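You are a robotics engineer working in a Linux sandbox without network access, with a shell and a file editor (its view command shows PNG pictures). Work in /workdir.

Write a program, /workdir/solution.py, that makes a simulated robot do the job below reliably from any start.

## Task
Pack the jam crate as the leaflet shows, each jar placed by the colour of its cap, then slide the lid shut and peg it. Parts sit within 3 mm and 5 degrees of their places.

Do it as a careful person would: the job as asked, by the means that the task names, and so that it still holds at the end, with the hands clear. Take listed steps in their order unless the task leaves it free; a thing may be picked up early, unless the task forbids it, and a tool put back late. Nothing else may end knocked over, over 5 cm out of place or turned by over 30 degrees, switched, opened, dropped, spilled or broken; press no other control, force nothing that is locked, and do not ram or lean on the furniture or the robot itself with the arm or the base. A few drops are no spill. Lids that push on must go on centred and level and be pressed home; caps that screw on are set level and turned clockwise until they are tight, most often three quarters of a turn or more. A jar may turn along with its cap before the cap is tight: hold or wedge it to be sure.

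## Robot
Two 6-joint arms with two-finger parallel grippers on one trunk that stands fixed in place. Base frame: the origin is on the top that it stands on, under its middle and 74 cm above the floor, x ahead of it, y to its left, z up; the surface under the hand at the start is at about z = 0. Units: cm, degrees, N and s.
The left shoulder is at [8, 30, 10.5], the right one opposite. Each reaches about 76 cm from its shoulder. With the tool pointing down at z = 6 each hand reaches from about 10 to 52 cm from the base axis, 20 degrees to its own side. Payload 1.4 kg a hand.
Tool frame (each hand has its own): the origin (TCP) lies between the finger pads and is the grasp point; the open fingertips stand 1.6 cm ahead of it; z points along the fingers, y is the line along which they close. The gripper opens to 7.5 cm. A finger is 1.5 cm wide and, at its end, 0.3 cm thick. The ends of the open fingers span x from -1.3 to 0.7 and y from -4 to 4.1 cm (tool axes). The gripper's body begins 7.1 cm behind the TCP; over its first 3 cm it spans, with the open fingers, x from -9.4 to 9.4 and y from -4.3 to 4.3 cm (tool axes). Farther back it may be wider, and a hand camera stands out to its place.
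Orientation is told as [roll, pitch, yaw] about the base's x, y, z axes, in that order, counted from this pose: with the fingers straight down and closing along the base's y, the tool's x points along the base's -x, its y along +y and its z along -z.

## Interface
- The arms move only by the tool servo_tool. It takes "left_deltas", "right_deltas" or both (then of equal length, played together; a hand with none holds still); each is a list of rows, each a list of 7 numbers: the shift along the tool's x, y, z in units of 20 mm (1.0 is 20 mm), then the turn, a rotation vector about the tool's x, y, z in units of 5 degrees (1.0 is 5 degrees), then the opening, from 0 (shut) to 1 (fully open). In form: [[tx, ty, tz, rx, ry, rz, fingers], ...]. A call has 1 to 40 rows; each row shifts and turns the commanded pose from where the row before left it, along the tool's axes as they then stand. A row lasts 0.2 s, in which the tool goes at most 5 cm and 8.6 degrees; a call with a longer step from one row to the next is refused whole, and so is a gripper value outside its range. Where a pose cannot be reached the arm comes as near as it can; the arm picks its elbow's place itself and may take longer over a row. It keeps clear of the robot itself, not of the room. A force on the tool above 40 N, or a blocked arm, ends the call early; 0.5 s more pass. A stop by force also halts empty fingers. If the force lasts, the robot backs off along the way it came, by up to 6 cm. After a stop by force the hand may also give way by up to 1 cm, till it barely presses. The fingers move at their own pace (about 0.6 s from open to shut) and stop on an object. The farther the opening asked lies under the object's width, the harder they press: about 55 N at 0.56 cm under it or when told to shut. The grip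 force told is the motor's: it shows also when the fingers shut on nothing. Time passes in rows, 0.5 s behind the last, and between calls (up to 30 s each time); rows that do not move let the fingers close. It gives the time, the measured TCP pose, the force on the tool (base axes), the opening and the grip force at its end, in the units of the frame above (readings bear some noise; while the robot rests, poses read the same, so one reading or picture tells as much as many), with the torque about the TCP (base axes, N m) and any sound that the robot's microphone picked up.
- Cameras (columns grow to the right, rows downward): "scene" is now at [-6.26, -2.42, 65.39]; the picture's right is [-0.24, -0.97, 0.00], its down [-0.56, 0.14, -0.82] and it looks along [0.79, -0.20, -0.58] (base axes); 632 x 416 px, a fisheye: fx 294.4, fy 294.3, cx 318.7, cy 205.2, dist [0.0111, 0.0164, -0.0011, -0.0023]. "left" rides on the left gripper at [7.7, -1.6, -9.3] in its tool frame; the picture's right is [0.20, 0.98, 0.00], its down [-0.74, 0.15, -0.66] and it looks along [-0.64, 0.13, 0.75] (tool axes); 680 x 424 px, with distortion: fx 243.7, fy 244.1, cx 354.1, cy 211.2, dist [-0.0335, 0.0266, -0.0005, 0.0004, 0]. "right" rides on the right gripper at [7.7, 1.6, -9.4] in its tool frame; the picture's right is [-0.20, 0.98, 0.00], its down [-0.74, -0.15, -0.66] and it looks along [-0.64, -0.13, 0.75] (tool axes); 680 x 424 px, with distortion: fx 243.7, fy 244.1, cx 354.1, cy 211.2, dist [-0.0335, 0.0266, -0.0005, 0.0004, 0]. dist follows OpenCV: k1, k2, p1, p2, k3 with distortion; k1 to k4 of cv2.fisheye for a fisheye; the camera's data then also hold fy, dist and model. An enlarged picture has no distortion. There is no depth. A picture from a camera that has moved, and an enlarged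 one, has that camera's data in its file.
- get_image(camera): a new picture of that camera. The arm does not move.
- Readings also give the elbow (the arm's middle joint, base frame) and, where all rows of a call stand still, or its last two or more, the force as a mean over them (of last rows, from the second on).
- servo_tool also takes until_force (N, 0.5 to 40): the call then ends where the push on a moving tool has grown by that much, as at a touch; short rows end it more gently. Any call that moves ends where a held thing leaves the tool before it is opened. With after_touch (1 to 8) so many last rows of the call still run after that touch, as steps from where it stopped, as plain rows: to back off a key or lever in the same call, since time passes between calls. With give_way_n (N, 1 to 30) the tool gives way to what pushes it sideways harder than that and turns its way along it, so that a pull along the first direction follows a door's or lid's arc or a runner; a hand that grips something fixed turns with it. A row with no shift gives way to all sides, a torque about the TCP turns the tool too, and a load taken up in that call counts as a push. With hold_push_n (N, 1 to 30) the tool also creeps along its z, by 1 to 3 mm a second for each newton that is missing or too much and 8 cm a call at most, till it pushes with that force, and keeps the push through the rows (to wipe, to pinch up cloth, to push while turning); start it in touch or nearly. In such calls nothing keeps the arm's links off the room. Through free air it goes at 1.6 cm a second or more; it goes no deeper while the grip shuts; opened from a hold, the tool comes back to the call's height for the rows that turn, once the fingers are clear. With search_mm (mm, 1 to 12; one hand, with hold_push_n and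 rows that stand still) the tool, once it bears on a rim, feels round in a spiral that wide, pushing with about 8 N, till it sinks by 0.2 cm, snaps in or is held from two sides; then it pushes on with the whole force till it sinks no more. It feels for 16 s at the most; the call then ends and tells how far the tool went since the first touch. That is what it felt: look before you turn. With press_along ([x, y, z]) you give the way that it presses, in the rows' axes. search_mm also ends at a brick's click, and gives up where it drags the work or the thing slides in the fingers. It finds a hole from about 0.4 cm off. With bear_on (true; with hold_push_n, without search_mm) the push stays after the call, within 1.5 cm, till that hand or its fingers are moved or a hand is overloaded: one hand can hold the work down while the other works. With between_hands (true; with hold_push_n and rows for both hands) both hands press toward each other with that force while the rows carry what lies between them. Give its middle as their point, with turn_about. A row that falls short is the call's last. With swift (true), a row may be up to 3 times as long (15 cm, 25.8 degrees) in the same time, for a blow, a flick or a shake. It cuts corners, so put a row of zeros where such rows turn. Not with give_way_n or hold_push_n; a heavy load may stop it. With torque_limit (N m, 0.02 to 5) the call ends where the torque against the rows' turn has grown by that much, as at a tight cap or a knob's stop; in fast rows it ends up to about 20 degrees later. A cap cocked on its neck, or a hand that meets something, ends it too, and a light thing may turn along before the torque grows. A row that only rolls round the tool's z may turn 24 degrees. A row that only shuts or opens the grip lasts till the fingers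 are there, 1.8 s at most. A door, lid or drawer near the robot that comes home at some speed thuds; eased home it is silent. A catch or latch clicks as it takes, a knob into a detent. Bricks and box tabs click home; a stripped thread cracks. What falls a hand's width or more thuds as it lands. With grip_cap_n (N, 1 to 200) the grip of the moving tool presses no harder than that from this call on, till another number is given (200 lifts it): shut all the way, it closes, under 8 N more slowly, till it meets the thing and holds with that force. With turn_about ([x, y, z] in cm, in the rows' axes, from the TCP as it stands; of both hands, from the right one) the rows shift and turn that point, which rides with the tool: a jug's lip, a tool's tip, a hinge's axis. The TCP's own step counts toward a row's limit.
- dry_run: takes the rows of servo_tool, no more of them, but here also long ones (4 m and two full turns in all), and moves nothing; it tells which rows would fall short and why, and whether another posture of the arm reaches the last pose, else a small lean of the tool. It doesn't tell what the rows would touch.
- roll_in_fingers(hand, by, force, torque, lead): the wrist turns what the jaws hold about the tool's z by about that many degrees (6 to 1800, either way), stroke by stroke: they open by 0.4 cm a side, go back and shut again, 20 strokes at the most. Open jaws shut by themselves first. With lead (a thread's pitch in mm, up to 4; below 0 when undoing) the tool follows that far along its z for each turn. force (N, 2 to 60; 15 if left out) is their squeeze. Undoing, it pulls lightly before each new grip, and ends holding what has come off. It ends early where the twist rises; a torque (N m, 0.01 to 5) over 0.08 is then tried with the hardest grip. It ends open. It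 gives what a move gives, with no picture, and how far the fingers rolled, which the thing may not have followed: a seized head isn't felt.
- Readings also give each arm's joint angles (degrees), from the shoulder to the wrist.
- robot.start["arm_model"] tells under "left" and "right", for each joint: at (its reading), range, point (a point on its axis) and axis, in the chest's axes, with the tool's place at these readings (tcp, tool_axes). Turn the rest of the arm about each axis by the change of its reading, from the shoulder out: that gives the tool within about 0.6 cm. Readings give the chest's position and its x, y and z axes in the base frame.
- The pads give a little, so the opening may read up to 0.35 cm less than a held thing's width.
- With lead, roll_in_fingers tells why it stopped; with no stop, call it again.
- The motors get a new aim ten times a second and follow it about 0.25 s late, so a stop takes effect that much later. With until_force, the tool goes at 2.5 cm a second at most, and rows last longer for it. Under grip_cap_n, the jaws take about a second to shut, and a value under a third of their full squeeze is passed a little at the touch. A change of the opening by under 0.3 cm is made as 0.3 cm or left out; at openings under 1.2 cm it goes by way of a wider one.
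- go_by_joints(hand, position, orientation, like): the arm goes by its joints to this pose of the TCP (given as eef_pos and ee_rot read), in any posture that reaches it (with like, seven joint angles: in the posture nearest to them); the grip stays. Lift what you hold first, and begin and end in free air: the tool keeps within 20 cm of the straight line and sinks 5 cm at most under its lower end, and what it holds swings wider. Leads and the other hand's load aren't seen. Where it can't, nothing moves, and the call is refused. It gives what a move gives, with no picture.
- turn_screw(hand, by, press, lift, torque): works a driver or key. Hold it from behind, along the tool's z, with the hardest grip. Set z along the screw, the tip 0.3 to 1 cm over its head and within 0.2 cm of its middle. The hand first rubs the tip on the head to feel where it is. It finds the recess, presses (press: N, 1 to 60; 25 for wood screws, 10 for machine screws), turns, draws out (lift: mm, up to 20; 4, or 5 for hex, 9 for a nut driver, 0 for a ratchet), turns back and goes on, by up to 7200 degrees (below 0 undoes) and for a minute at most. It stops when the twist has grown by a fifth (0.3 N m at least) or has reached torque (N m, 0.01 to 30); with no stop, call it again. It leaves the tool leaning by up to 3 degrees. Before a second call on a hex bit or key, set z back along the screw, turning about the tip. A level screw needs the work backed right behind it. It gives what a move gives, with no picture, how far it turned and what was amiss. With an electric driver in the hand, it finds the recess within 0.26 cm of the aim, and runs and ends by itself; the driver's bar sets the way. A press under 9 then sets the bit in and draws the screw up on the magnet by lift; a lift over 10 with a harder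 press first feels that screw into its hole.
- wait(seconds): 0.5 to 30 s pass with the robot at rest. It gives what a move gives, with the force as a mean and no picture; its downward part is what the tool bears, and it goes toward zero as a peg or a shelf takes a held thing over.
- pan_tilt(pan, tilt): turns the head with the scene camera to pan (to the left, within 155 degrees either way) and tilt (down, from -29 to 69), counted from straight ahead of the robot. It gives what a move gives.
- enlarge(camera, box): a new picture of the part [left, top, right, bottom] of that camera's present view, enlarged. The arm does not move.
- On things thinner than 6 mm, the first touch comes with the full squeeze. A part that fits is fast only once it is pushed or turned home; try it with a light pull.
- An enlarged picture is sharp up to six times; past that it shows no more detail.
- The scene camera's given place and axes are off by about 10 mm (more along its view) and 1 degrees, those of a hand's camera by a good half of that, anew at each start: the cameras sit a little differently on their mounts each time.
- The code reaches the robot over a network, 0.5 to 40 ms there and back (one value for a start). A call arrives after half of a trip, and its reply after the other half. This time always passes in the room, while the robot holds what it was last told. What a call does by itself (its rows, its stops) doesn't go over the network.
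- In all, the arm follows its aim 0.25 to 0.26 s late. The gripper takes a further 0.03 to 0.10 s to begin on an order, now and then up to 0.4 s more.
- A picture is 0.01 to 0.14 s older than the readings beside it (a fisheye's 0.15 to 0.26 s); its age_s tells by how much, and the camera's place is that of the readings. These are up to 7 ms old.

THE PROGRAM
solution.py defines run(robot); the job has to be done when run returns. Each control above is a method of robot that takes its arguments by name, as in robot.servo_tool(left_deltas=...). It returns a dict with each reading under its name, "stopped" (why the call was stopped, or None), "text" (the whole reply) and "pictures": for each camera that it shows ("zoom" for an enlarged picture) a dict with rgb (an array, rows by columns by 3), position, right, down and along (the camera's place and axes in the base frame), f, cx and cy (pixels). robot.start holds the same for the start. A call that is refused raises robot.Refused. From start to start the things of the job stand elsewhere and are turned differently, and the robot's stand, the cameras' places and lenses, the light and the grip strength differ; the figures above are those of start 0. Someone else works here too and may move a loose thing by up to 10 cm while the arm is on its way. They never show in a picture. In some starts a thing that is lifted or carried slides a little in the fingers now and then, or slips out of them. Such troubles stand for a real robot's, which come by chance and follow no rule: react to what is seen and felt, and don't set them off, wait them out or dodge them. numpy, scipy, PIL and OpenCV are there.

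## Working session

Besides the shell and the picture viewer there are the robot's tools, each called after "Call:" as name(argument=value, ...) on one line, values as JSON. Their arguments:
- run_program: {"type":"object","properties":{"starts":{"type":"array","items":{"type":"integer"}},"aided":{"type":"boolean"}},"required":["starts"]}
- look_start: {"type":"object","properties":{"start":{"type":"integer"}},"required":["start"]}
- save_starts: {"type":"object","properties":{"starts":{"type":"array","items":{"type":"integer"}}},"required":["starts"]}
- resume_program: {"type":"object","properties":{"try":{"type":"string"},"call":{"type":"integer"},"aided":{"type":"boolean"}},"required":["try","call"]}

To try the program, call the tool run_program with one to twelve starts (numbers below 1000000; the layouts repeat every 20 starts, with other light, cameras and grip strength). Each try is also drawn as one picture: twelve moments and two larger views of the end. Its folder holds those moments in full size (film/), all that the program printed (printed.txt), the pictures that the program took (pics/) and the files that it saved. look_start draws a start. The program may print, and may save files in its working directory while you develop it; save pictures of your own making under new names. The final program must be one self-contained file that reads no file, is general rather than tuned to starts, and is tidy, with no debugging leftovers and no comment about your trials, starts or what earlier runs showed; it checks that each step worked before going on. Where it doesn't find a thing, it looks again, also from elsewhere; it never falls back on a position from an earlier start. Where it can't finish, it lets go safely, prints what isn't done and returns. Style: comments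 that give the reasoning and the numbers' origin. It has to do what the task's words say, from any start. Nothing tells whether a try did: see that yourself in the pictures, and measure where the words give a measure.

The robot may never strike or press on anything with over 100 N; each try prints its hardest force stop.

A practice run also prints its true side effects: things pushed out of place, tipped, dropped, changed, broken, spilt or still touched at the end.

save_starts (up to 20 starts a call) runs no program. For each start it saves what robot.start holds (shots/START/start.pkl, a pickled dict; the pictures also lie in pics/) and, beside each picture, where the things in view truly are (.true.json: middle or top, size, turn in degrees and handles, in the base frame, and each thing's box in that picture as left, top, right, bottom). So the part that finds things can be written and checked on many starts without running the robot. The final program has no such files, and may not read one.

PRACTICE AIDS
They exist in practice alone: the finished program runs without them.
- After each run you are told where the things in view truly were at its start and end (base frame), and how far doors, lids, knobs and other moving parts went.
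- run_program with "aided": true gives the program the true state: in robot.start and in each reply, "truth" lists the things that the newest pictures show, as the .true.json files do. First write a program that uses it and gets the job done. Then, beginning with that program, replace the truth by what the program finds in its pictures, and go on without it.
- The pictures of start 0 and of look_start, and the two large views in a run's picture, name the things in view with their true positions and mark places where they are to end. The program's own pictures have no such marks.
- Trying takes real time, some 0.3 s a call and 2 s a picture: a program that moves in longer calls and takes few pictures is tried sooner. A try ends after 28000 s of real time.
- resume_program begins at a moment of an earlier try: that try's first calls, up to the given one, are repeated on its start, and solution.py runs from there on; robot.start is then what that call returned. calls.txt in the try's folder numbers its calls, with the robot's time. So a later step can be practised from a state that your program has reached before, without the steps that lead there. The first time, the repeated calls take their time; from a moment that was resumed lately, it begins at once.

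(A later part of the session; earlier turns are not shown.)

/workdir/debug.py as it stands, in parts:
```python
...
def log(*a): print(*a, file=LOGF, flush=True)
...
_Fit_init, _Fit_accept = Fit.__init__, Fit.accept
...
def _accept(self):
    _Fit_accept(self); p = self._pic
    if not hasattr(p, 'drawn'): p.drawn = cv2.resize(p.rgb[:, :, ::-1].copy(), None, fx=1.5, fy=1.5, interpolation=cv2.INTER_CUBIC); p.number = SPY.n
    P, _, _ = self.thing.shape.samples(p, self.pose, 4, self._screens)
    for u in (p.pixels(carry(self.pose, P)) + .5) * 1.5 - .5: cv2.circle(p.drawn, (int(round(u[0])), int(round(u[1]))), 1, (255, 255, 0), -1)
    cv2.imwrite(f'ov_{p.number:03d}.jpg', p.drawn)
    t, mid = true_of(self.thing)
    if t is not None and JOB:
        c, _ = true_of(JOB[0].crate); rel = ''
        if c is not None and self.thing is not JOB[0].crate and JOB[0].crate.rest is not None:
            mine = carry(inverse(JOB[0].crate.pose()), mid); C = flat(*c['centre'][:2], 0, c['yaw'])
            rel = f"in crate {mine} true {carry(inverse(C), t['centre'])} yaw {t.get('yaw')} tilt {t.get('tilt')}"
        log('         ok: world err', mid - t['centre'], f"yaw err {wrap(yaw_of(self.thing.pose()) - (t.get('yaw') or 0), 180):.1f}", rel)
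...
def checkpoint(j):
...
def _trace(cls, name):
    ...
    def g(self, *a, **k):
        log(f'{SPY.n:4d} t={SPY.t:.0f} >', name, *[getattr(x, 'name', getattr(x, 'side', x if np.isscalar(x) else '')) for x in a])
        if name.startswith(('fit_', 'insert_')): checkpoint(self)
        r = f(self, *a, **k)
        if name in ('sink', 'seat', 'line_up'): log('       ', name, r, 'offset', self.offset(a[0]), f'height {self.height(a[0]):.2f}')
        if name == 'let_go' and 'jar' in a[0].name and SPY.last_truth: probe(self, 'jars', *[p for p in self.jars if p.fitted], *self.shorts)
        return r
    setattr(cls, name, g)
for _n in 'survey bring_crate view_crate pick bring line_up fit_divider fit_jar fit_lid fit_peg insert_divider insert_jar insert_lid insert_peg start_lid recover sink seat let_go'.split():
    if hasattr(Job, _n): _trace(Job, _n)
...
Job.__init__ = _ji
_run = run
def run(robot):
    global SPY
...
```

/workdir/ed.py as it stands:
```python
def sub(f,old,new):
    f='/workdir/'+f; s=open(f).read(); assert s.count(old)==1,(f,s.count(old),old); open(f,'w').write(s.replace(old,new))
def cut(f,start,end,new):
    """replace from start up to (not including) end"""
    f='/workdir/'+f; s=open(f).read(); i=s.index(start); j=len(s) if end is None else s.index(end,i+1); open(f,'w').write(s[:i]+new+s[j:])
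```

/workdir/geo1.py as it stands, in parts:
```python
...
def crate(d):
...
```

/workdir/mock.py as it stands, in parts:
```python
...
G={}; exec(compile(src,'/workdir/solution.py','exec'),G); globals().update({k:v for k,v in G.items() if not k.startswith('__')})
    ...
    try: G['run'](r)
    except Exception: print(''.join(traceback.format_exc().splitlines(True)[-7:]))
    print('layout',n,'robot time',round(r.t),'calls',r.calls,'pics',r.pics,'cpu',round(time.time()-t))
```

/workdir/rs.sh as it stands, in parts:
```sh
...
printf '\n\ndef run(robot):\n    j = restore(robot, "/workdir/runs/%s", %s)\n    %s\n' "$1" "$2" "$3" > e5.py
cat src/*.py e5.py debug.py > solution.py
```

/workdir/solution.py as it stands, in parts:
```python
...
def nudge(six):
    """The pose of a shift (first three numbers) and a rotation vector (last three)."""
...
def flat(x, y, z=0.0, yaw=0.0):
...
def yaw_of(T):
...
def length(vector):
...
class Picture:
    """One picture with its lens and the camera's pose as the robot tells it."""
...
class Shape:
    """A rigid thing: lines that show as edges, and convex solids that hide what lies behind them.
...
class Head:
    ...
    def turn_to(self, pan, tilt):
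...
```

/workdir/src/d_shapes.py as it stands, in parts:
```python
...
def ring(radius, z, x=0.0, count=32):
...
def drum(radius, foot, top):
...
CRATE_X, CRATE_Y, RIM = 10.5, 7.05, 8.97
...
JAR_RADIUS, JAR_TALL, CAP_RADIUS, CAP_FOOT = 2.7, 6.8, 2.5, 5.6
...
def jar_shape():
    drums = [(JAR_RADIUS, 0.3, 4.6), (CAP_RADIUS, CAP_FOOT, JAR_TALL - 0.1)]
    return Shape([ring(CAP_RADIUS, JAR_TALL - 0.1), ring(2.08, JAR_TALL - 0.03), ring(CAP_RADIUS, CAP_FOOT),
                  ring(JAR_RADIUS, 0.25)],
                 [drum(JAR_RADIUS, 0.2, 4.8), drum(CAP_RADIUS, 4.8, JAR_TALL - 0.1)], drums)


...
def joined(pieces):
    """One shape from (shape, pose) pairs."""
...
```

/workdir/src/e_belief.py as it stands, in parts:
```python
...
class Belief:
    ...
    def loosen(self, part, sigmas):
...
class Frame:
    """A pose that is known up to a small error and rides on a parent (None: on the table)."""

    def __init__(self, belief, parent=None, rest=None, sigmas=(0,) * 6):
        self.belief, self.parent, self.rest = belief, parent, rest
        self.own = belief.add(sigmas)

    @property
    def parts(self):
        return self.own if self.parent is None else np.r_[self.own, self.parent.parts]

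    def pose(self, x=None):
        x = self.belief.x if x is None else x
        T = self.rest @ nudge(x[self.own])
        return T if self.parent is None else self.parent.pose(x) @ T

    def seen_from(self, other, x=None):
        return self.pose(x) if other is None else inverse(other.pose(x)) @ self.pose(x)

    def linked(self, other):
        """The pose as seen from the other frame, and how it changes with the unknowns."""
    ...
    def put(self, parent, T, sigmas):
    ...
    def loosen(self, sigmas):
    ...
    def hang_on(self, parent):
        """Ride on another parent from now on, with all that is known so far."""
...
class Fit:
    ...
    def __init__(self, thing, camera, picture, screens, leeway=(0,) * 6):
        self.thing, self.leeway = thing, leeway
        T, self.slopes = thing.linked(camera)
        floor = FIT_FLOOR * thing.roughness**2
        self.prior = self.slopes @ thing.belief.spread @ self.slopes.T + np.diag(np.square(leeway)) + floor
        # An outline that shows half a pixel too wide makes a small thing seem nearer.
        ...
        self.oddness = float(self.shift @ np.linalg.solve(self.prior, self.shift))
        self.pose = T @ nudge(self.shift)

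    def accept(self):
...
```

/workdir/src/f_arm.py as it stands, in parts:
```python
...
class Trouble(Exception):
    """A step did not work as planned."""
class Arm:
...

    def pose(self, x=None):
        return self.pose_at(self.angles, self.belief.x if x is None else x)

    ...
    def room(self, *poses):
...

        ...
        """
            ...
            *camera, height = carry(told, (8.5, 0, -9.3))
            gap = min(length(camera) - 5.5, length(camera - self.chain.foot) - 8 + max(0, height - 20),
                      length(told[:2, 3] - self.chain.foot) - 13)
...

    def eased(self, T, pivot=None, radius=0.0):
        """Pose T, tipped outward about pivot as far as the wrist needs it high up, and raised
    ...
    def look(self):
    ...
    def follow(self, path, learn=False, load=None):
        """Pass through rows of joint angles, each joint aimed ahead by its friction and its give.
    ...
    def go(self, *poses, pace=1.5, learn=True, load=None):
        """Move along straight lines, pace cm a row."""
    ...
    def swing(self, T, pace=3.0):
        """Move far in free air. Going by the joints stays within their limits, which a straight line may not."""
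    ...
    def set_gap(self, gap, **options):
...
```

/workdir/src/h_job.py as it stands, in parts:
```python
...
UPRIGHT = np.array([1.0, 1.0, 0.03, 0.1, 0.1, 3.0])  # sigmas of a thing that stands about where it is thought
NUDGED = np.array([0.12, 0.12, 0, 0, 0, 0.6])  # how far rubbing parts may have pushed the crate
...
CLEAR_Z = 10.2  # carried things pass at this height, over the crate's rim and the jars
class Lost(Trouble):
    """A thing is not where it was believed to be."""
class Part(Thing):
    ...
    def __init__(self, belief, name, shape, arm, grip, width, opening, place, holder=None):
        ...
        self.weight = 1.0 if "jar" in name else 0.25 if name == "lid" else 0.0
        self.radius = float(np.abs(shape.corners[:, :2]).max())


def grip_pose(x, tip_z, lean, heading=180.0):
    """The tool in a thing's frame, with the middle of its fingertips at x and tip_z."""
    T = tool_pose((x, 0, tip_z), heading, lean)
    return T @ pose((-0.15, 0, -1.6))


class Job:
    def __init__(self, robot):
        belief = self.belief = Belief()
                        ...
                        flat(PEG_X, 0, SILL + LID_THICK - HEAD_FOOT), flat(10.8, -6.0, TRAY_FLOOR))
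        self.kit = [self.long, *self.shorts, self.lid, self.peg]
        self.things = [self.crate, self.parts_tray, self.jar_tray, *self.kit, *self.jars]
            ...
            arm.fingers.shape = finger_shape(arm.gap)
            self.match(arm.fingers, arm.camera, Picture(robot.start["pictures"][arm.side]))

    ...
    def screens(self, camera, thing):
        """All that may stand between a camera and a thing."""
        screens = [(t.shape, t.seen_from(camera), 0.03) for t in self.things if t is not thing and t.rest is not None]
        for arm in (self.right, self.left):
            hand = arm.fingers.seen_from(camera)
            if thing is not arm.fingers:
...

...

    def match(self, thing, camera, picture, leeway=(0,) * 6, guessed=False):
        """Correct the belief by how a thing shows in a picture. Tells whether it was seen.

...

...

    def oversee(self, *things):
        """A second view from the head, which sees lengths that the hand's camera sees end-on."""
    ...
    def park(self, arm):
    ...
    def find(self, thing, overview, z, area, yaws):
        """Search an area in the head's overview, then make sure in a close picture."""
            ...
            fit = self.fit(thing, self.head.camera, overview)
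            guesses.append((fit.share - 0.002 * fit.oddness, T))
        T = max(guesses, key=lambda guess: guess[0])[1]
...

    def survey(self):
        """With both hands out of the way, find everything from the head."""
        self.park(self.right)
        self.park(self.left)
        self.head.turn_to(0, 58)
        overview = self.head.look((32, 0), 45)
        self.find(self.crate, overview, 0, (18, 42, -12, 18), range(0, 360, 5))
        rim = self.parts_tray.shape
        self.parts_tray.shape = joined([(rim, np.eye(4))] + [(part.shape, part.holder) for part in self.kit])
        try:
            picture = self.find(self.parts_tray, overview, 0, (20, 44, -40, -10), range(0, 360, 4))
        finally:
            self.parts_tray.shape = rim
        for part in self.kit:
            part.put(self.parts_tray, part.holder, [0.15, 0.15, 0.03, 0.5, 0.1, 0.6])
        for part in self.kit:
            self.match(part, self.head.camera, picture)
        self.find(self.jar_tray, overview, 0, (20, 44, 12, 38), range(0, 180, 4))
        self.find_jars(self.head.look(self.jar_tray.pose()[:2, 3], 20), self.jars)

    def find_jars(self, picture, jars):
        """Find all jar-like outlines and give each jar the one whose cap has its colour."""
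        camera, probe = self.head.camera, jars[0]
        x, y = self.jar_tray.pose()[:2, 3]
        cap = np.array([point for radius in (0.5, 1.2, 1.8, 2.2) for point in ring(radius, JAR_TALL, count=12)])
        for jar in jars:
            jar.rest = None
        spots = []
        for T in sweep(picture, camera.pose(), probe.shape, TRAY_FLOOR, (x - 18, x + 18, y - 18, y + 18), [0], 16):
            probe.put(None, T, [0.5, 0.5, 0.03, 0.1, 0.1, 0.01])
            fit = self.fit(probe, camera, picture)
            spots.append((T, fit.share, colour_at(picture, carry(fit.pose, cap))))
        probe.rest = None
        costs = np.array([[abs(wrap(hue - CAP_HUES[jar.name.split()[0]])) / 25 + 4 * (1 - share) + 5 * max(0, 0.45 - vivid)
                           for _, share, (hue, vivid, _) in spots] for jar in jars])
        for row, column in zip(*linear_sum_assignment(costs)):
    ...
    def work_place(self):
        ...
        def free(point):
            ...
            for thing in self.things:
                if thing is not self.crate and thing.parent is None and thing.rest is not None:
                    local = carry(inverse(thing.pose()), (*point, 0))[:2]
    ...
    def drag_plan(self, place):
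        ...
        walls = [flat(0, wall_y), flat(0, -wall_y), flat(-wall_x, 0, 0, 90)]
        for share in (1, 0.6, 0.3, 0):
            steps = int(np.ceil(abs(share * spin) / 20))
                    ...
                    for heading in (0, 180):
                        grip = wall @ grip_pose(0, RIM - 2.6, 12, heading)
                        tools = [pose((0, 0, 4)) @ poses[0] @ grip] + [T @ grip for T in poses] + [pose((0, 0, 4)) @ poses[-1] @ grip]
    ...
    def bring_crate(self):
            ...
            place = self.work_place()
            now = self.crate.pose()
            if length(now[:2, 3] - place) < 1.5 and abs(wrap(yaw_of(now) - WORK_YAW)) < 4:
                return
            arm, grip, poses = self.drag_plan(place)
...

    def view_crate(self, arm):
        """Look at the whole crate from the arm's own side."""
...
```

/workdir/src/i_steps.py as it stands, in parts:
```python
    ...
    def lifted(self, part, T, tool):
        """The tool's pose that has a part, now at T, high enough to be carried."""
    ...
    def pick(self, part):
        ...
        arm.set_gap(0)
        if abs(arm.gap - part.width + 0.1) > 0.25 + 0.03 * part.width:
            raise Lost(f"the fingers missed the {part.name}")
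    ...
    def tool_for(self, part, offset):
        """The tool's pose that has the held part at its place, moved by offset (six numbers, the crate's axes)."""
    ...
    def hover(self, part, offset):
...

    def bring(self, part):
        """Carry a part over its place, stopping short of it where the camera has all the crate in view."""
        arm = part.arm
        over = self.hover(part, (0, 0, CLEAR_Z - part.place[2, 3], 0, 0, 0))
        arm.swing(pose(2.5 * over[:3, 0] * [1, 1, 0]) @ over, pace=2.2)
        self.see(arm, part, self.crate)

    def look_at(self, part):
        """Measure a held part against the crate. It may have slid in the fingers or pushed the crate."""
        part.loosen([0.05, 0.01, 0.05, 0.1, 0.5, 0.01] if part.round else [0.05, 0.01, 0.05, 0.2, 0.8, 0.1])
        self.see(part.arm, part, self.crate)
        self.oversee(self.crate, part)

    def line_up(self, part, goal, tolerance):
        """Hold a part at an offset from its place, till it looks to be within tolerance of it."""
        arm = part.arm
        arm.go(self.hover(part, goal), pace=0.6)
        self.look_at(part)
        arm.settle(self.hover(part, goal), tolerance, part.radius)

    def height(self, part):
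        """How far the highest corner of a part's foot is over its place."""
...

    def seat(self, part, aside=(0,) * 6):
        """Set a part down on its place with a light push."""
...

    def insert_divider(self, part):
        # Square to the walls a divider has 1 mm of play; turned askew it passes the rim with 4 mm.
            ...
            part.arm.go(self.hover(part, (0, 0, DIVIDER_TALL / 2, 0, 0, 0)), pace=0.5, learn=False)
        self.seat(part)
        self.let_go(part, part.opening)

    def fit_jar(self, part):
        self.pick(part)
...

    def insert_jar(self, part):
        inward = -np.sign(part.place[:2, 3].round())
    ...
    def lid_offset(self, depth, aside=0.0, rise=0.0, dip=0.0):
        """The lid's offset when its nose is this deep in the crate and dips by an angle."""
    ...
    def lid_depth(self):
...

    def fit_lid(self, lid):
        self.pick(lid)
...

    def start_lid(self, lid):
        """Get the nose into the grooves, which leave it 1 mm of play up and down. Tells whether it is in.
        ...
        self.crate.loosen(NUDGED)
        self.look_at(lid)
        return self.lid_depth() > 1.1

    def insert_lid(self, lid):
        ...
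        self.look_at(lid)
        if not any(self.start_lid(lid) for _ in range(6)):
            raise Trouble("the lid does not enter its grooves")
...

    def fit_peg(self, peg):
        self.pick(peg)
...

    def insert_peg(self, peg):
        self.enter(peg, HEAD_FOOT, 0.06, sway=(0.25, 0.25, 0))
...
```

View /workdir/m.png

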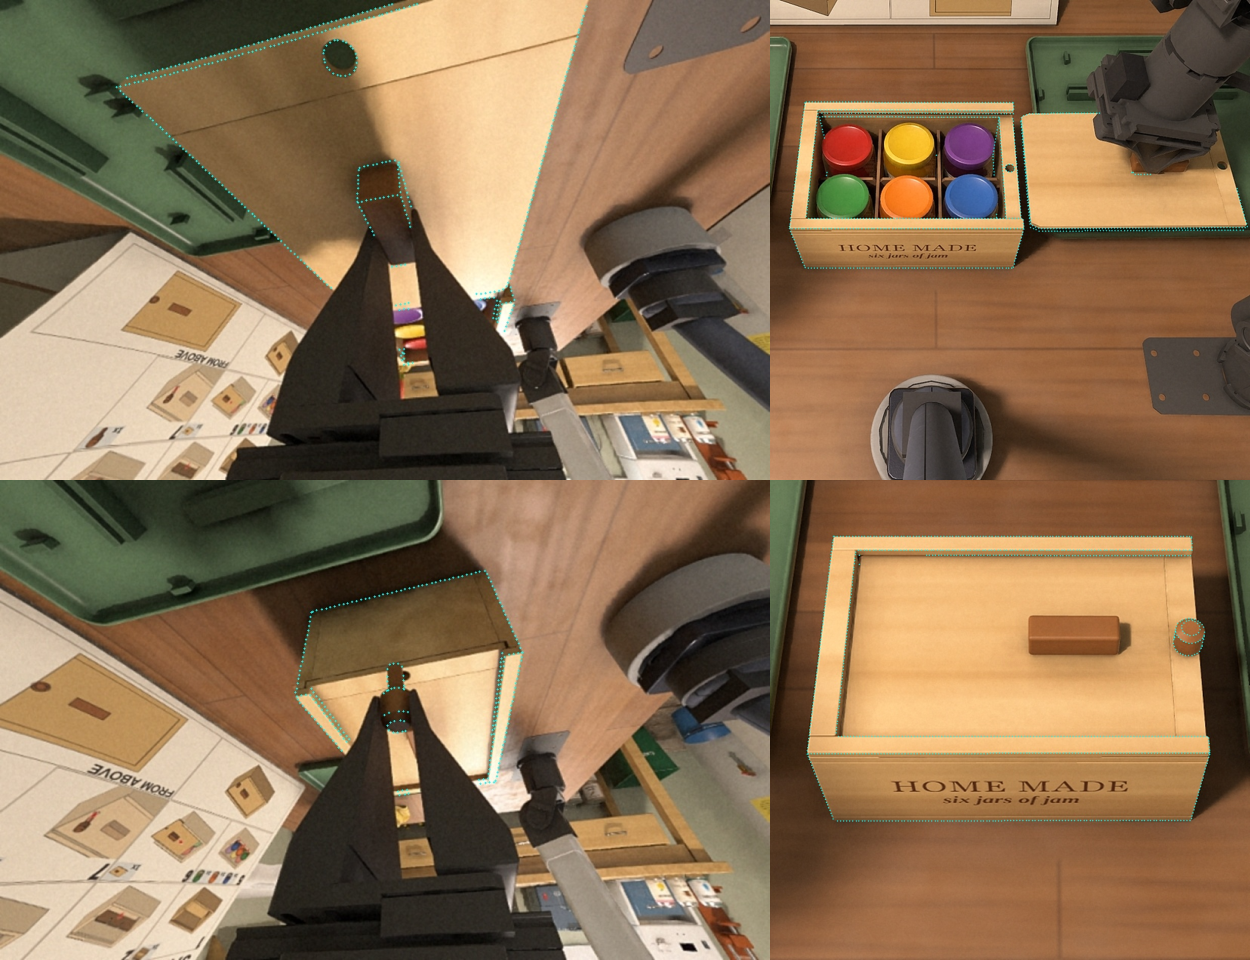

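```bash
cd /workdir && python3 - <<'E'
from ed import *
# jar outline
sub('src/d_shapes.py','''    drums = [(JAR_RADIUS, 0.3, 4.6), (CAP_RADIUS, CAP_FOOT, JAR_TALL - 0.1)]
    return Shape([ring(CAP_RADIUS, JAR_TALL - 0.1), ring(2.08, JAR_TALL - 0.03), ring(CAP_RADIUS, CAP_FOOT),
                  ring(JAR_RADIUS, 0.25)],
                 [drum(JAR_RADIUS, 0.2, 4.8), drum(CAP_RADIUS, 4.8, JAR_TALL - 0.1)], drums)''','''    """The outlines of glass and cap show 0.25 mm wider than they are."""
    glass, cap, top = JAR_RADIUS + 0.025, CAP_RADIUS + 0.025, JAR_TALL - 0.1
    return Shape([ring(cap, top), ring(2.1, JAR_TALL - 0.03), ring(cap, CAP_FOOT), ring(glass, 0.25)],
                 [drum(glass, 0.1, 4.8), drum(cap, 4.8, top)], [(glass, 0.3, 4.6), (cap, CAP_FOOT, top)])''')
sub('src/f_arm.py','length(camera) - 5.5,','length(camera) - 5,')
cut('src/h_job.py','    def match(self','    def oversee','''    def leeway(self, thing):
        """How a thing may have moved unnoticed: between the pads if it is held, else over what it stands on."""
        if thing.parent in (self.left, self.right):
            return [0.4, 0.02, 0.5, 0.5, 7, 0.01 if thing.shape.drums else 0.5]
        if thing.parent is self.crate:
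            return [0.3, 0.3, 0.5, 1.5, 1.5, 0.01 if thing.shape.drums else 2]
        return [0.8, 0.8, 0, 0, 0, 0.01] if thing.shape.drums else [2, 2, 0, 0, 0, 5]

    def match(self, thing, camera, picture, guessed=False):
        """Correct the belief by how a thing shows in a picture: True if seen, False if missing, None if hidden.

        Where the thing's place was only guessed, the picture says nothing about the camera's.
        Clutter alone gives a share of up to 0.6, the thing itself 0.7 to 1.
        """
        fit = self.fit(thing, camera, picture)
        if fit.count < 12:
            return None
        if not guessed and (fit.share < 0.9 or fit.oddness > 15):
            moved = self.fit(thing, camera, picture, self.leeway(thing))
            if moved.count > 0.7 * fit.count and moved.merit > fit.merit + 0.07:
                fit = moved
        if fit.share < 0.62 or fit.oddness > 35:
            return False
        if guessed:
            thing.loosen([30, 30, 0, 0, 0, 0 if thing.shape.drums else 60])
        fit.accept()
        return True

    def see(self, arm, *needed, aids=()):
        """Take a picture with a hand's camera; aids are further things that help to place that camera."""
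        picture = arm.look()
        for thing in aids:
            self.match(thing, arm.camera, picture)
        for thing in needed:
            if not self.match(thing, arm.camera, picture):
                raise Lost(f"the {thing.name} is not where it should be")
        return picture

''')
sub('src/h_job.py','''            self.match(arm.fingers, arm.camera, Picture(robot.start["pictures"][arm.side]))''','''            fit = self.fit(arm.fingers, arm.camera, Picture(robot.start["pictures"][arm.side]))
            if fit.share > 0.6:
                fit.accept()''')
sub('src/e_belief.py','''        self.pose = T @ nudge(self.shift)
''','''        self.pose, self.merit = T @ nudge(self.shift), self.share - 0.004 * self.oddness
''')
sub('src/h_job.py','guesses.append((fit.share - 0.002 * fit.oddness, T))','guesses.append((fit.merit, T))')
cut('src/h_job.py','    def survey(self):','    def find_jars','''    def survey(self):
        """With both hands out of the way, find from the head whatever is not where it was last seen."""
        self.park(self.right)
        self.park(self.left)
        self.head.turn_to(0, 58)
        overview = self.head.look((32, 0), 45)

        def missing(things):
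            return any(thing.rest is None for thing in things) or not all(self.oversee(*things))

        if missing([self.crate]):
            self.find(self.crate, overview, 0, (14, 46, -16, 20), range(0, 360, 5))
        kit, jars = ([part for part in parts if part.waiting] for parts in (self.kit, self.jars))
        if kit and missing(kit):
            self.find_kit(overview, kit)
        if jars and missing(jars):
            self.find(self.jar_tray, overview, 0, (20, 44, 12, 38), range(0, 180, 4))
            self.find_jars(self.head.look(self.jar_tray.pose()[:2, 3], 20), jars)

    def find_kit(self, overview, kit):
        """The parts stand in holders on their tray, so they are sought together with it."""
        tray, rim = self.parts_tray, self.parts_tray.shape
        tray.shape = joined([(rim, np.eye(4))] + [(part.shape, part.holder) for part in kit])
        for part in kit:
            part.rest = None
        try:
            picture = self.find(tray, overview, 0, (20, 44, -40, -10), range(0, 360, 4))
        finally:
            tray.shape = rim
        for part in kit:
            part.put(tray, part.holder, [0.15, 0.15, 0.03, 0.5, 0.1, 0.6])
        for part in kit:
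            self.match(part, self.head.camera, picture)

''')
sub('src/h_job.py','''        self.radius = float(np.abs(shape.corners[:, :2]).max())
''','''        self.radius = float(np.abs(shape.corners[:, :2]).max())

    @property
    def waiting(self):
        return not self.fitted and self.arm.held is not self

    @property
    def gripped(self):
        """Whether the shut fingers stand at the part's width; their pads give by about 1 mm."""
        return abs(self.arm.gap - self.width + 0.1) < 0.15 + 0.06 * self.width
''')
sub('src/h_job.py','''        screens = [(t.shape, t.seen_from(camera), 0.03) for t in self.things if t is not thing and t.rest is not None]''','''        screens = [(t.shape, t.seen_from(camera), 0.03) for t in self.things if t is not thing and t.known]''')
sub('src/e_belief.py','''    def pose(self, x=None):
        x = self.belief.x''','''    @property
    def known(self):
        return self.rest is not None and getattr(self.parent, "known", True)

    def pose(self, x=None):
        x = self.belief.x''')
sub('src/h_job.py','any(thing.rest is None for thing in things)','not all(thing.known for thing in things)')
sub('src/h_job.py','thing.parent is None and thing.rest is not None','thing.parent is None and thing.known')
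# crate drag with free arms only, shallow grip over jars
sub('src/h_job.py','''            for arm in (self.right, self.left):
                for wall in walls:''','''            for arm in [arm for arm in (self.right, self.left) if arm.held is None]:
                for wall in walls:''')
sub('src/h_job.py','''grip_pose(0, RIM - 2.6, 12, heading)''','''grip_pose(0, RIM - depth, 12, heading)''')
sub('src/h_job.py','''        for share in (1, 0.6, 0.3, 0):''','''        depth = 1.2 if any(jar.fitted for jar in self.jars) else 2.6  # the fingers stay over the caps
        for share in (1, 0.6, 0.3, 0):''')
sub('src/i_steps.py','''        if abs(arm.gap - part.width + 0.1) > 0.25 + 0.03 * part.width:''','''        if not part.gripped:''')
cut('src/i_steps.py','    def bring(self','    def line_up','''    def bring(self, part):
        """Carry a part over its place, or the lid in front of its grooves."""
        offset = self.lid_offset(-2.0, rise=2.0) if part is self.lid else (0, 0, CLEAR_Z - part.place[2, 3], 0, 0, 0)
        part.arm.swing(self.hover(part, offset), pace=2.2)
        self.look_at(part)

    def look_at(self, part):
        """Measure a held part against the crate from the hand and from the head; each hides some from one of them.

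        The part may have crept in the fingers since the last look.
        """
        arm = part.arm
        if not part.gripped:
            raise Lost(f"the {part.name} has slipped out of the fingers")
        part.loosen([0.05, 0.01, 0.05, 0.1, 0.5, 0.01] if part.round else [0.05, 0.01, 0.05, 0.2, 0.8, 0.1])
        near = self.match(self.crate, arm.camera, self.see(arm, part))
        far, _ = self.oversee(self.crate, part)
        if not (near or far):
            raise Lost("the crate is not where it should be")

''')
cut('src/i_steps.py','    def seat(self','    def insert_divider','''    def seat(self, part, tolerance=1.0):
        """Set a part down on its place with a light push; where it lands aside, again with that allowed for."""
        arm, aside = part.arm, np.zeros(6)
        for attempt in range(4):
            if attempt:
                aside[:2] -= 0.7 * self.offset(part)[:2]
                arm.go(self.tool_for(part, aside + [0, 0, 0.6, 0, 0, 0]), pace=0.5, learn=False)
            for push in (0.15, 1.0):
                arm.go(self.tool_for(part, aside - [0, 0, push, 0, 0, 0]), pace=0.5, learn=False)
                if self.offset(part)[2] < 0.4:
                    break
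            else:
                raise Trouble(f"the {part.name} does not go down")
            if length(self.offset(part)[:2]) < tolerance:
                break
        arm.follow([arm.angles] * 3, load=0.0)

    def let_go(self, part, gap):
        arm = part.arm
        arm.set_gap(gap)
        arm.held = None
        part.put(self.crate, part.place, [0.15, 0.15, 0.05, 0.5, 0.5, 0.01 if part.round else 0.7])
        self.crate.loosen(NUDGED)
        part.fitted = True
        self.withdraw(arm)
        self.see(arm, self.crate, part)

    def withdraw(self, arm):
        """Take an empty hand straight up, out of whatever it is in."""
        arm.go(pose((0, 0, 2.5)) @ arm.pose(), pace=0.8, learn=False, load=0.0)
        arm.go(arm.eased(pose((0, 0, 16 - arm.pose()[2, 3])) @ arm.pose()))

''')
cut('src/i_steps.py','    def fit_jar(self','    def insert_jar','')
cut('src/i_steps.py','    def fit_lid(self','    def start_lid','')
cut('src/i_steps.py','    def fit_peg(self','    def insert_peg','')
sub('src/i_steps.py','''        self.look_at(lid)
        if not any(''','''        if not any(''')
sub('src/i_steps.py','''        self.seat(part)
        # Round a middle''','''        self.seat(part, 0.13)
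        # Round a middle''')
E
cat > src/j_run.py <<'E'
    # ------------------------------------------------------------ the whole job

    def fit_part(self, part, insert):
        if part.fitted:
            return
        if self.working is not part.arm:
            self.park(self.left if part.arm is self.right else self.right)
            self.working = part.arm
        if part.waiting:
            self.pick(part)
        self.bring(part)
        insert(part)

    def pack(self):
        """Do whatever is left, in the leaflet's order."""
        self.survey()
        self.working = None
        if not self.lid.fitted:
            self.bring_crate()
        for divider in (self.long, *self.shorts):
            self.fit_part(divider, self.insert_divider)
        for jar in self.jars:
            self.fit_part(jar, self.insert_jar)
        self.fit_part(self.lid, self.insert_lid)
        self.fit_part(self.peg, self.insert_peg)
        self.park(self.right)
        self.oversee(self.crate, self.lid, self.peg)

    def recover(self):
        """Get both hands into free air after some trouble; a part that is still gripped is kept."""
        for arm in (self.right, self.left):
            part = arm.held
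            if part is not None and part.gripped:
                if part is self.lid and self.lid_depth() > -1 and self.height(part) < 1:
                    arm.go(self.tool_for(part, self.lid_offset(-2.0)), pace=0.6, learn=False)
                if part.pose()[2, 3] < CLEAR_Z - 3:
                    arm.go(pose((0, 0, CLEAR_Z - 2 - part.pose()[2, 3])) @ arm.pose(), pace=0.6, learn=False)
                arm.go(self.lifted(part, part.pose(), arm.pose()), load=part.weight)
                continue
            if part is not None:
                part.hang_on(None)
                part.rest, arm.held = None, None
            if self.crate.parent is arm:
                self.set_crate_down()
            if arm.opening == 0:
                arm.set_gap(arm.gap + 0.8)
            if arm.pose()[2, 3] < 14:
                self.withdraw(arm)


def run(robot):
    job = Job(robot)
    for attempt in range(4):
        try:
            if attempt:
                job.recover()
            return job.pack()
        except Trouble as trouble:
            print("Trouble:", trouble)
    print("Not done:", ", ".join(part.name for part in job.kit + job.jars if not part.fitted))
E
python3 - <<'E'
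import sys; sys.path.insert(0,'/workdir')
from ed import *
sub('src/h_job.py','''            now = self.crate.pose()
            self.crate.put(None, flat(*now[:2, 3], 0, yaw_of(now)), UPRIGHT * [0.5, 0.5, 1, 1, 1, 1])
''','''            self.set_crate_down()
''')
sub('src/h_job.py','''    def view_crate(self''','''    def set_crate_down(self):
        now = self.crate.pose()
        self.crate.put(None, flat(*now[:2, 3], 0, yaw_of(now)), UPRIGHT * [0.5, 0.5, 1, 1, 1, 1])

    def view_crate(self''')
sub('src/h_job.py','''        self.kit = [self.long''','''        self.working = None
        self.kit = [self.long''')
sub('debug.py',"'survey bring_crate view_crate pick bring line_up fit_divider fit_jar fit_lid fit_peg insert_divider insert_jar insert_lid insert_peg start_lid recover sink seat let_go'","'survey bring_crate view_crate pick bring line_up insert_divider insert_jar insert_lid insert_peg start_lid recover sink seat let_go'")
sub('debug.py',"if name.startswith(('fit_', 'insert_')): checkpoint(self)","if name.startswith(('pick', 'insert_', 'recover')): checkpoint(self)")
sub('debug.py',"""'odd {self.oddness:5.1f} shift', self.shift, f'{_time.time() - t:.1f}s')"""[1:],"""odd {self.oddness:5.1f} shift', self.shift, 'LOOSE' if np.any(leeway) else '', f'{_time.time() - t:.1f}s')""")
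sub('debug.py',"""    _Fit_accept(self); p = self._pic
""","""    _Fit_accept(self); p = self._pic
    if np.any(self.leeway): log(SPY.n, 'MOVED', self.thing.name, self.shift)
""")
sub('debug.py',"""_run = run
""","""_print = print
def print(*a, **k):
    if 'file' not in k: _print(SPY.n, *a); log(SPY.n, 'PRINT', *a)
    else: _print(*a, **k)
_run = run
""")
E
cat > build.sh <<'E'
#!/bin/bash
cd /workdir; if [ "$1" = final ]; then cat src/*.py > solution.py; else cat src/*.py debug.py > solution.py; fi
E
chmod +x build.sh; ./build.sh; python3 mock.py 3 16 & python3 mock.py 18 0; wait; grep -h 'PRINT' /tmp/mock/log.txt; grep -h 'gap 0\.[0-9]*$' runs/017_start*/log.txt | sed 's/.*gap//' | sort | uniq -c;  grep -h 'gap [14]\.[0-9]*$' runs/017_start*/log.txt | sed 's/.*gap//' | sort | uniq -c | tr '\n' ' '
```

```text
359 layout 3 robot time 382 calls 208 pics 151 cpu 16
375 layout 16 robot time 409 calls 219 pics 156 cpu 17
359 layout 18 robot time 375 calls 208 pics 151 cpu 16
359 layout 0 robot time 376 calls 208 pics 151 cpu 16
359 PRINT layout 18 robot time 375 calls 208 pics 151 cpu 16
359 PRINT layout 0 robot time 376 calls 208 pics 151 cpu 16
375 PRINT layout 16 robot time 409 calls 219 pics 156 cpu 17
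     20  0.19
     62  0.2
     32  0.21
     13  0.22
      2  0.99
      2  1.36       9  1.46       4  1.52      12  1.53       8  1.99       2  4.0       2  4.01       5  4.05      40  4.85      22  4.86      22  4.87      23  4.88      37  4.89      94  4.9      14  4.91      11  4.92       9  4.93 
```

```bash
cd /workdir && python3 - <<'E'
from ed import *
sub('src/h_job.py','< 0.15 + 0.06 * self.width','< 0.09 + 0.08 * self.width')
sub('mock.py',"    print('layout',n","    G['_print']('layout',n")
sub('mock.py',"except Exception: print(","except Exception: G['_print'](")
E
cat > ev.sh <<'E'
#!/bin/bash
# ev.sh RUN : notable events of each try
for d in /workdir/runs/$1*; do echo "== $(basename $d)"; grep -h 'PRINT\|MOVED\|STOPPED\|TEXT\|sink False\|real time' $d/log.txt | sed -e 's/  */ /g' -e 's/\[ /[/g' -e 's/ \]/]/g' | cut -c1-220 | head -${2:-14}; grep -h PROBE $d/log.txt | tail -1 | sed -e 's/  */ /g' -e 's/\[ /[/g' -e 's/ \]/]/g' -e 's/.*PROBE jars crate//'; done
E
chmod +x ev.sh; ./build.sh
```

```text
(no output)
```

Call:
run_program(starts=[0,4,6,8,9,10], aided=true)

```text
start 0: the program ran to its end; ended at 129 s after 73 calls; force stops 0; side effects: crate lid is still touched; picture: runs/018_start0/film.png
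truly, at the start (base frame, cm): jam crate middle [37.3, 1.9, 4.5], turned -94.0 degrees; long divider middle [44.0, -25.0, 3.0], turned -90.0 degrees; short divider middle [38.5, -18.2, 3.0], turned -90.0 degrees; short divider middle [38.5, -31.8, 3.0], turned -90.0 degrees; strawberry jam jar middle [31.2, 21.9, 3.8], turned -123.0 degrees; quince jam jar middle [39.7, 31.0, 3.8], turned -109.0 degrees; plum jam jar middle [22.4, 21.7, 3.8], turned -95.0 degrees; gooseberry jam jar middle [40.0, 22.2, 3.8], turned -81.0 degrees; apricot jam jar middle [22.1, 30.5, 3.8], turned -67.0 degrees; blueberry jam jar middle [30.9, 30.7, 3.8], turned -53.0 degrees; sliding lid middle [28.0, -22.8, 3.0], turned -90.0 degrees; lid peg middle [27.5, -35.8, 2.3], turned -90.0 degrees; green tray middle [33.5, -25.0, 1.1], turned -90.0 degrees; green tray middle [31.1, 26.3, 0.8], turned -88.0 degrees; yellow t-shirt middle [43.7, 53.6, 3.4], its own corners (two of the hem, then the upper outer ends) [[43.7, 46.7, 0.2], [43.7, 52.4, 0.1], [53.0, 56.5, 0.1], [35.5, 47.7, 0.5]], the middle of its top edge [44.2, 62.7, 0.2], 21% lying open; jam crate leaflet middle [59.2, 8.4, 13.3], turned -88.0 degrees
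truly, at the end (base frame, cm): jam crate middle [11.7, 12.8, 4.5], turned -136.0 degrees; long divider middle [28.5, -2.6, 3.5], turned -57.0 degrees; short divider middle [21.0, -1.2, 3.0], turned -57.0 degrees; short divider middle [25.9, -15.1, 1.9], turned -60.0 degrees; strawberry jam jar middle [29.2, 26.1, 3.8], turned -136.0 degrees; quince jam jar middle [39.5, 33.0, 3.8], turned -122.0 degrees; plum jam jar middle [20.5, 27.8, 3.8], turned -108.0 degrees; gooseberry jam jar middle [37.8, 24.4, 3.8], turned -94.0 degrees; apricot jam jar middle [22.2, 36.5, 3.8], turned -80.0 degrees; blueberry jam jar middle [30.9, 34.7, 3.8], turned -66.0 degrees; sliding lid middle [12.6, -18.1, 5.5], turned -57.0 degrees; green tray middle [30.1, 30.5, 0.8], turned -102.0 degrees; yellow t-shirt middle [43.7, 53.6, 3.4], its own corners (two of the hem, then the upper outer ends) [[43.7, 46.7, 0.2], [43.7, 52.4, 0.1], [53.0, 56.5, 0.1], [35.5, 47.7, 0.5]], the middle of its top edge [44.2, 62.7, 0.2], 21% lying open; green tray middle [20.5, -9.5, 1.1], turned -57.0 degrees
17 Trouble: the crate is not where it should be
54 Trouble: the right arm stopped: stopped in row 24 (right hand): the held thing left the tool; the commanded pose is now the measured one
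65 Trouble: the parts tray is not to be seen
73 Trouble: the parts tray is not to be seen
73 Not done: long divider, short divider 1, short divider 2, lid, peg, red jar, purple jar, yellow jar, green jar, blue jar, orange jar

start 4: the program ran to its end; ended at 538 s after 397 calls; force stops 0; side effects: none; picture: runs/018_start4/film.png
truly, at the start (base frame, cm): jam crate middle [32.8, 0.9, 4.5], turned 9.0 degrees; long divider middle [44.0, -25.0, 3.0], turned -90.0 degrees; short divider middle [38.5, -18.2, 3.0], turned -90.0 degrees; short divider middle [38.5, -31.8, 3.0], turned -90.0 degrees; strawberry jam jar middle [33.4, 21.8, 3.8], turned -127.0 degrees; quince jam jar middle [42.4, 30.3, 3.8], turned -113.0 degrees; plum jam jar middle [24.6, 22.0, 3.8], turned -99.0 degrees; gooseberry jam jar middle [42.2, 21.5, 3.8], turned -85.0 degrees; apricot jam jar middle [24.8, 30.8, 3.8], turned -71.0 degrees; blueberry jam jar middle [33.6, 30.6, 3.8], turned -57.0 degrees; sliding lid middle [28.0, -22.8, 3.0], turned -90.0 degrees; lid peg middle [27.5, -35.8, 2.3], turned -90.0 degrees; green tray middle [33.5, 26.2, 0.8], turned -92.0 degrees; green tray middle [33.5, -25.0, 1.1], turned -90.0 degrees; yellow t-shirt middle [43.7, 53.6, 3.4], its own corners (two of the hem, then the upper outer ends) [[43.7, 46.7, 0.2], [43.7, 52.4, 0.1], [53.0, 56.5, 0.1], [35.5, 47.7, 0.5]], the middle of its top edge [44.2, 62.7, 0.2], 21% lying open; jam crate leaflet middle [58.8, 5.5, 13.3], turned -91.0 degrees
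truly, at the end (base frame, cm): jam crate middle [23.2, 1.5, 4.5], turned -88.0 degrees; long divider middle [23.1, 1.5, 3.2], turned -88.0 degrees; short divider middle [23.0, 4.6, 3.2], turned -176.0 degrees; short divider middle [23.2, -1.5, 3.2], turned 2.0 degrees; strawberry jam jar middle [26.1, 7.7, 4.0], turned 60.0 degrees; quince jam jar middle [26.3, 1.6, 4.0], turned -114.0 degrees; plum jam jar middle [26.4, -4.3, 4.0], turned -98.0 degrees; gooseberry jam jar middle [19.9, 7.6, 4.0], turned 151.0 degrees; apricot jam jar middle [20.1, 1.5, 4.0], turned -29.0 degrees; blueberry jam jar middle [20.4, -4.6, 4.0], turned -55.0 degrees; sliding lid middle [23.2, 0.8, 9.0], turned -88.0 degrees; lid peg middle [23.4, -8.3, 8.3], turned -68.0 degrees; green tray middle [33.5, -25.0, 1.1], turned -90.0 degrees; green tray middle [33.5, 26.2, 0.8], turned -92.0 degrees; yellow t-shirt middle [43.7, 53.6, 3.4], its own corners (two of the hem, then the upper outer ends) [[43.7, 46.7, 0.2], [43.7, 52.4, 0.1], [53.0, 56.5, 0.1], [35.5, 47.7, 0.5]], the middle of its top edge [44.2, 62.7, 0.2], 21% lying open

start 6: the program ran to its end; ended at 588 s after 434 calls; force stops 0; side effects: none; picture: runs/018_start6/film.png
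truly, at the start (base frame, cm): jam crate middle [34.6, 0.9, 4.5], turned 166.0 degrees; long divider middle [44.0, -25.0, 3.0], turned -90.0 degrees; short divider middle [38.5, -18.2, 3.0], turned -90.0 degrees; short divider middle [38.5, -31.8, 3.0], turned -90.0 degrees; strawberry jam jar middle [33.0, 21.6, 3.8], turned -125.0 degrees; quince jam jar middle [41.8, 30.4, 3.8], turned -111.0 degrees; plum jam jar middle [24.2, 21.6, 3.8], turned -97.0 degrees; gooseberry jam jar middle [41.8, 21.6, 3.8], turned -83.0 degrees; apricot jam jar middle [24.2, 30.4, 3.8], turned -69.0 degrees; blueberry jam jar middle [33.0, 30.4, 3.8], turned -55.0 degrees; sliding lid middle [28.0, -22.8, 3.0], turned -90.0 degrees; lid peg middle [27.5, -35.8, 2.3], turned -90.0 degrees; green tray middle [33.0, 26.0, 0.8], turned -90.0 degrees; green tray middle [33.5, -25.0, 1.1], turned -90.0 degrees; yellow t-shirt middle [43.7, 53.6, 3.4], its own corners (two of the hem, then the upper outer ends) [[43.7, 46.7, 0.2], [43.7, 52.4, 0.1], [53.0, 56.5, 0.1], [35.5, 47.7, 0.5]], the middle of its top edge [44.2, 62.7, 0.2], 21% lying open; jam crate leaflet middle [59.6, 7.8, 13.3], turned -88.0 degrees
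truly, at the end (base frame, cm): jam crate middle [23.5, 3.3, 4.5], turned -91.0 degrees; long divider middle [23.4, 3.3, 3.2], turned -91.0 degrees; short divider middle [23.5, 6.3, 3.2], turned 178.0 degrees; short divider middle [23.3, 0.2, 3.2], turned 0.0 degrees; strawberry jam jar middle [26.5, 9.4, 4.0], turned 59.0 degrees; quince jam jar middle [26.6, 3.3, 4.0], turned -112.0 degrees; plum jam jar middle [26.5, -2.8, 4.0], turned -101.0 degrees; gooseberry jam jar middle [20.5, 9.4, 4.0], turned 171.0 degrees; apricot jam jar middle [20.5, 3.3, 4.0], turned -30.0 degrees; blueberry jam jar middle [20.2, -2.8, 4.0], turned -55.0 degrees; sliding lid middle [23.4, 2.5, 9.0], turned -91.0 degrees; lid peg middle [23.3, -6.6, 8.3], turned -71.0 degrees; green tray middle [33.0, 26.0, 0.8], turned -90.0 degrees; green tray middle [33.5, -25.0, 1.1], turned -90.0 degrees; yellow t-shirt middle [43.7, 53.6, 3.4], its own corners (two of the hem, then the upper outer ends) [[43.7, 46.7, 0.2], [43.7, 52.4, 0.1], [53.0, 56.5, 0.1], [35.5, 47.7, 0.5]], the middle of its top edge [44.2, 62.7, 0.2], 21% lying open
165 Trouble: the left arm stopped: stopped in row 4 (left hand): the held thing left the tool; the commanded pose is now the measured one

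start 8: the program ran to its end; ended at 549 s after 408 calls; force stops 0; side effects: none; picture: runs/018_start8/film.png
truly, at the start (base frame, cm): jam crate middle [32.9, 0.8, 4.5], turned -23.0 degrees; long divider middle [44.0, -25.0, 3.0], turned -90.0 degrees; short divider middle [38.5, -18.2, 3.0], turned -90.0 degrees; short divider middle [38.5, -31.8, 3.0], turned -90.0 degrees; strawberry jam jar middle [32.1, 22.3, 3.8], turned -125.0 degrees; quince jam jar middle [42.0, 32.3, 3.8], turned 56.0 degrees; plum jam jar middle [23.3, 22.3, 3.8], turned -97.0 degrees; gooseberry jam jar middle [40.9, 22.3, 3.8], turned -83.0 degrees; apricot jam jar middle [23.3, 31.1, 3.8], turned -69.0 degrees; blueberry jam jar middle [32.1, 31.1, 3.8], turned -55.0 degrees; sliding lid middle [28.0, -22.8, 3.0], turned -90.0 degrees; lid peg middle [27.5, -35.8, 2.3], turned -90.0 degrees; green tray middle [32.1, 26.7, 0.8], turned -90.0 degrees; green tray middle [33.5, -25.0, 1.1], turned -90.0 degrees; yellow t-shirt middle [43.7, 53.6, 3.4], its own corners (two of the hem, then the upper outer ends) [[43.7, 46.7, 0.2], [43.7, 52.4, 0.1], [53.0, 56.5, 0.1], [35.5, 47.7, 0.5]], the middle of its top edge [44.2, 62.7, 0.2], 21% lying open; jam crate leaflet middle [59.0, 8.7, 13.3], turned -91.0 degrees
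truly, at the end (base frame, cm): jam crate middle [22.5, 2.9, 4.5], turned -90.0 degrees; long divider middle [22.5, 2.9, 3.2], turned -90.0 degrees; short divider middle [22.5, 6.0, 3.2], turned 180.0 degrees; short divider middle [22.5, -0.1, 3.2], turned -179.0 degrees; strawberry jam jar middle [25.9, 9.3, 4.0], turned 79.0 degrees; quince jam jar middle [25.7, 2.8, 4.0], turned 56.0 degrees; plum jam jar middle [25.6, -3.1, 4.0], turned -116.0 degrees; gooseberry jam jar middle [19.5, 9.0, 4.0], turned 133.0 degrees; apricot jam jar middle [19.5, 2.8, 4.0], turned -49.0 degrees; blueberry jam jar middle [19.7, -3.3, 4.0], turned -56.0 degrees; sliding lid middle [22.5, 2.2, 9.0], turned -90.0 degrees; lid peg middle [22.5, -6.9, 8.3], turned -70.0 degrees; green tray middle [32.1, 26.7, 0.8], turned -90.0 degrees; green tray middle [33.5, -25.0, 1.1], turned -90.0 degrees; yellow t-shirt middle [43.7, 53.6, 3.4], its own corners (two of the hem, then the upper outer ends) [[43.7, 46.7, 0.2], [43.7, 52.4, 0.1], [53.0, 56.5, 0.1], [35.5, 47.7, 0.5]], the middle of its top edge [44.2, 62.7, 0.2], 21% lying open

start 9: the program ran to its end; ended at 548 s after 413 calls; force stops 0; side effects: none; picture: runs/018_start9/film.png
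truly, at the start (base frame, cm): jam crate middle [35.2, 5.4, 4.5], turned -168.0 degrees; long divider middle [44.0, -25.0, 3.0], turned -90.0 degrees; short divider middle [38.5, -18.2, 3.0], turned -90.0 degrees; short divider middle [38.5, -31.8, 3.0], turned -90.0 degrees; strawberry jam jar middle [32.9, 21.8, 3.8], turned -125.0 degrees; quince jam jar middle [41.6, 30.6, 3.8], turned -111.0 degrees; plum jam jar middle [24.1, 21.7, 3.8], turned -97.0 degrees; gooseberry jam jar middle [41.7, 21.8, 3.8], turned -83.0 degrees; apricot jam jar middle [24.0, 30.5, 3.8], turned -69.0 degrees; blueberry jam jar middle [32.8, 30.6, 3.8], turned -55.0 degrees; sliding lid middle [28.0, -22.8, 3.0], turned -90.0 degrees; lid peg middle [27.5, -35.8, 2.3], turned -90.0 degrees; green tray middle [32.9, 26.2, 0.8], turned -90.0 degrees; green tray middle [33.5, -25.0, 1.1], turned -90.0 degrees; yellow t-shirt middle [43.7, 53.6, 3.4], its own corners (two of the hem, then the upper outer ends) [[43.7, 46.7, 0.2], [43.7, 52.4, 0.1], [53.0, 56.5, 0.1], [35.5, 47.7, 0.5]], the middle of its top edge [44.2, 62.7, 0.2], 21% lying open; jam crate leaflet middle [59.1, -0.3, 13.3], turned -90.0 degrees
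truly, at the end (base frame, cm): jam crate middle [23.6, 3.0, 4.5], turned -91.0 degrees; long divider middle [23.6, 3.0, 3.2], turned -90.0 degrees; short divider middle [23.7, 6.1, 3.2], turned 178.0 degrees; short divider middle [23.6, -0.1, 3.2], turned 179.0 degrees; strawberry jam jar middle [26.8, 9.2, 4.0], turned 39.0 degrees; quince jam jar middle [26.6, 3.1, 4.0], turned -111.0 degrees; plum jam jar middle [26.7, -3.1, 4.0], turned -102.0 degrees; gooseberry jam jar middle [20.6, 9.2, 4.0], turned -9.0 degrees; apricot jam jar middle [20.6, 3.0, 4.0], turned -29.0 degrees; blueberry jam jar middle [20.5, -3.1, 4.0], turned -56.0 degrees; sliding lid middle [23.5, 2.3, 9.0], turned -91.0 degrees; lid peg middle [23.5, -6.8, 8.3], turned -71.0 degrees; green tray middle [32.9, 26.2, 0.8], turned -90.0 degrees; green tray middle [33.5, -25.0, 1.1], turned -90.0 degrees; yellow t-shirt middle [43.7, 53.6, 3.4], its own corners (two of the hem, then the upper outer ends) [[43.7, 46.7, 0.2], [43.7, 52.4, 0.1], [53.0, 56.5, 0.1], [35.5, 47.7, 0.5]], the middle of its top edge [44.2, 62.7, 0.2], 21% lying open

start 10: the program ran to its end; ended at 537 s after 405 calls; force stops 0; side effects: none; picture: runs/018_start10/film.png
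truly, at the start (base frame, cm): jam crate middle [33.5, 3.5, 4.5], turned -90.0 degrees; long divider middle [43.9, -23.7, 3.0], turned -92.0 degrees; short divider middle [38.6, -16.7, 3.0], turned -92.0 degrees; short divider middle [38.1, -30.3, 3.0], turned -92.0 degrees; strawberry jam jar middle [33.0, 21.6, 3.8], turned -125.0 degrees; quince jam jar middle [41.8, 30.4, 3.8], turned -111.0 degrees; plum jam jar middle [24.2, 21.6, 3.8], turned -97.0 degrees; gooseberry jam jar middle [41.8, 21.6, 3.8], turned -83.0 degrees; apricot jam jar middle [24.2, 30.4, 3.8], turned -69.0 degrees; blueberry jam jar middle [33.0, 30.4, 3.8], turned -55.0 degrees; sliding lid middle [28.0, -20.9, 3.0], turned -92.0 degrees; lid peg middle [26.9, -33.9, 2.3], turned -92.0 degrees; green tray middle [33.0, 26.0, 0.8], turned -90.0 degrees; green tray middle [33.4, -23.3, 1.1], turned -92.0 degrees; yellow t-shirt middle [43.7, 53.6, 3.4], its own corners (two of the hem, then the upper outer ends) [[43.7, 46.7, 0.2], [43.7, 52.4, 0.1], [53.0, 56.5, 0.1], [35.5, 47.7, 0.5]], the middle of its top edge [44.2, 62.7, 0.2], 21% lying open; jam crate leaflet middle [59.6, 6.6, 13.3], turned -91.0 degrees
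truly, at the end (base frame, cm): jam crate middle [24.0, 4.0, 4.5], turned -90.0 degrees; long divider middle [24.0, 4.0, 3.2], turned -90.0 degrees; short divider middle [24.1, 7.1, 3.2], turned 180.0 degrees; short divider middle [24.0, 1.0, 3.2], turned -180.0 degrees; strawberry jam jar middle [27.0, 10.2, 4.0], turned 100.0 degrees; quince jam jar middle [27.0, 4.0, 4.0], turned -109.0 degrees; plum jam jar middle [27.0, -2.0, 4.0], turned -98.0 degrees; gooseberry jam jar middle [21.0, 10.1, 4.0], turned -11.0 degrees; apricot jam jar middle [21.0, 4.1, 4.0], turned -33.0 degrees; blueberry jam jar middle [21.1, -2.0, 4.0], turned -56.0 degrees; sliding lid middle [23.9, 3.2, 9.0], turned -90.0 degrees; lid peg middle [24.0, -5.9, 8.3], turned -90.0 degrees; green tray middle [33.0, 26.0, 0.8], turned -90.0 degrees; green tray middle [33.4, -23.3, 1.1], turned -92.0 degrees; yellow t-shirt middle [43.7, 53.6, 3.4], its own corners (two of the hem, then the upper outer ends) [[43.7, 46.7, 0.2], [43.7, 52.4, 0.1], [53.0, 56.5, 0.1], [35.5, 47.7, 0.5]], the middle of its top edge [44.2, 62.7, 0.2], 21% lying open
12 Trouble: the blue jar is not to be seen
```

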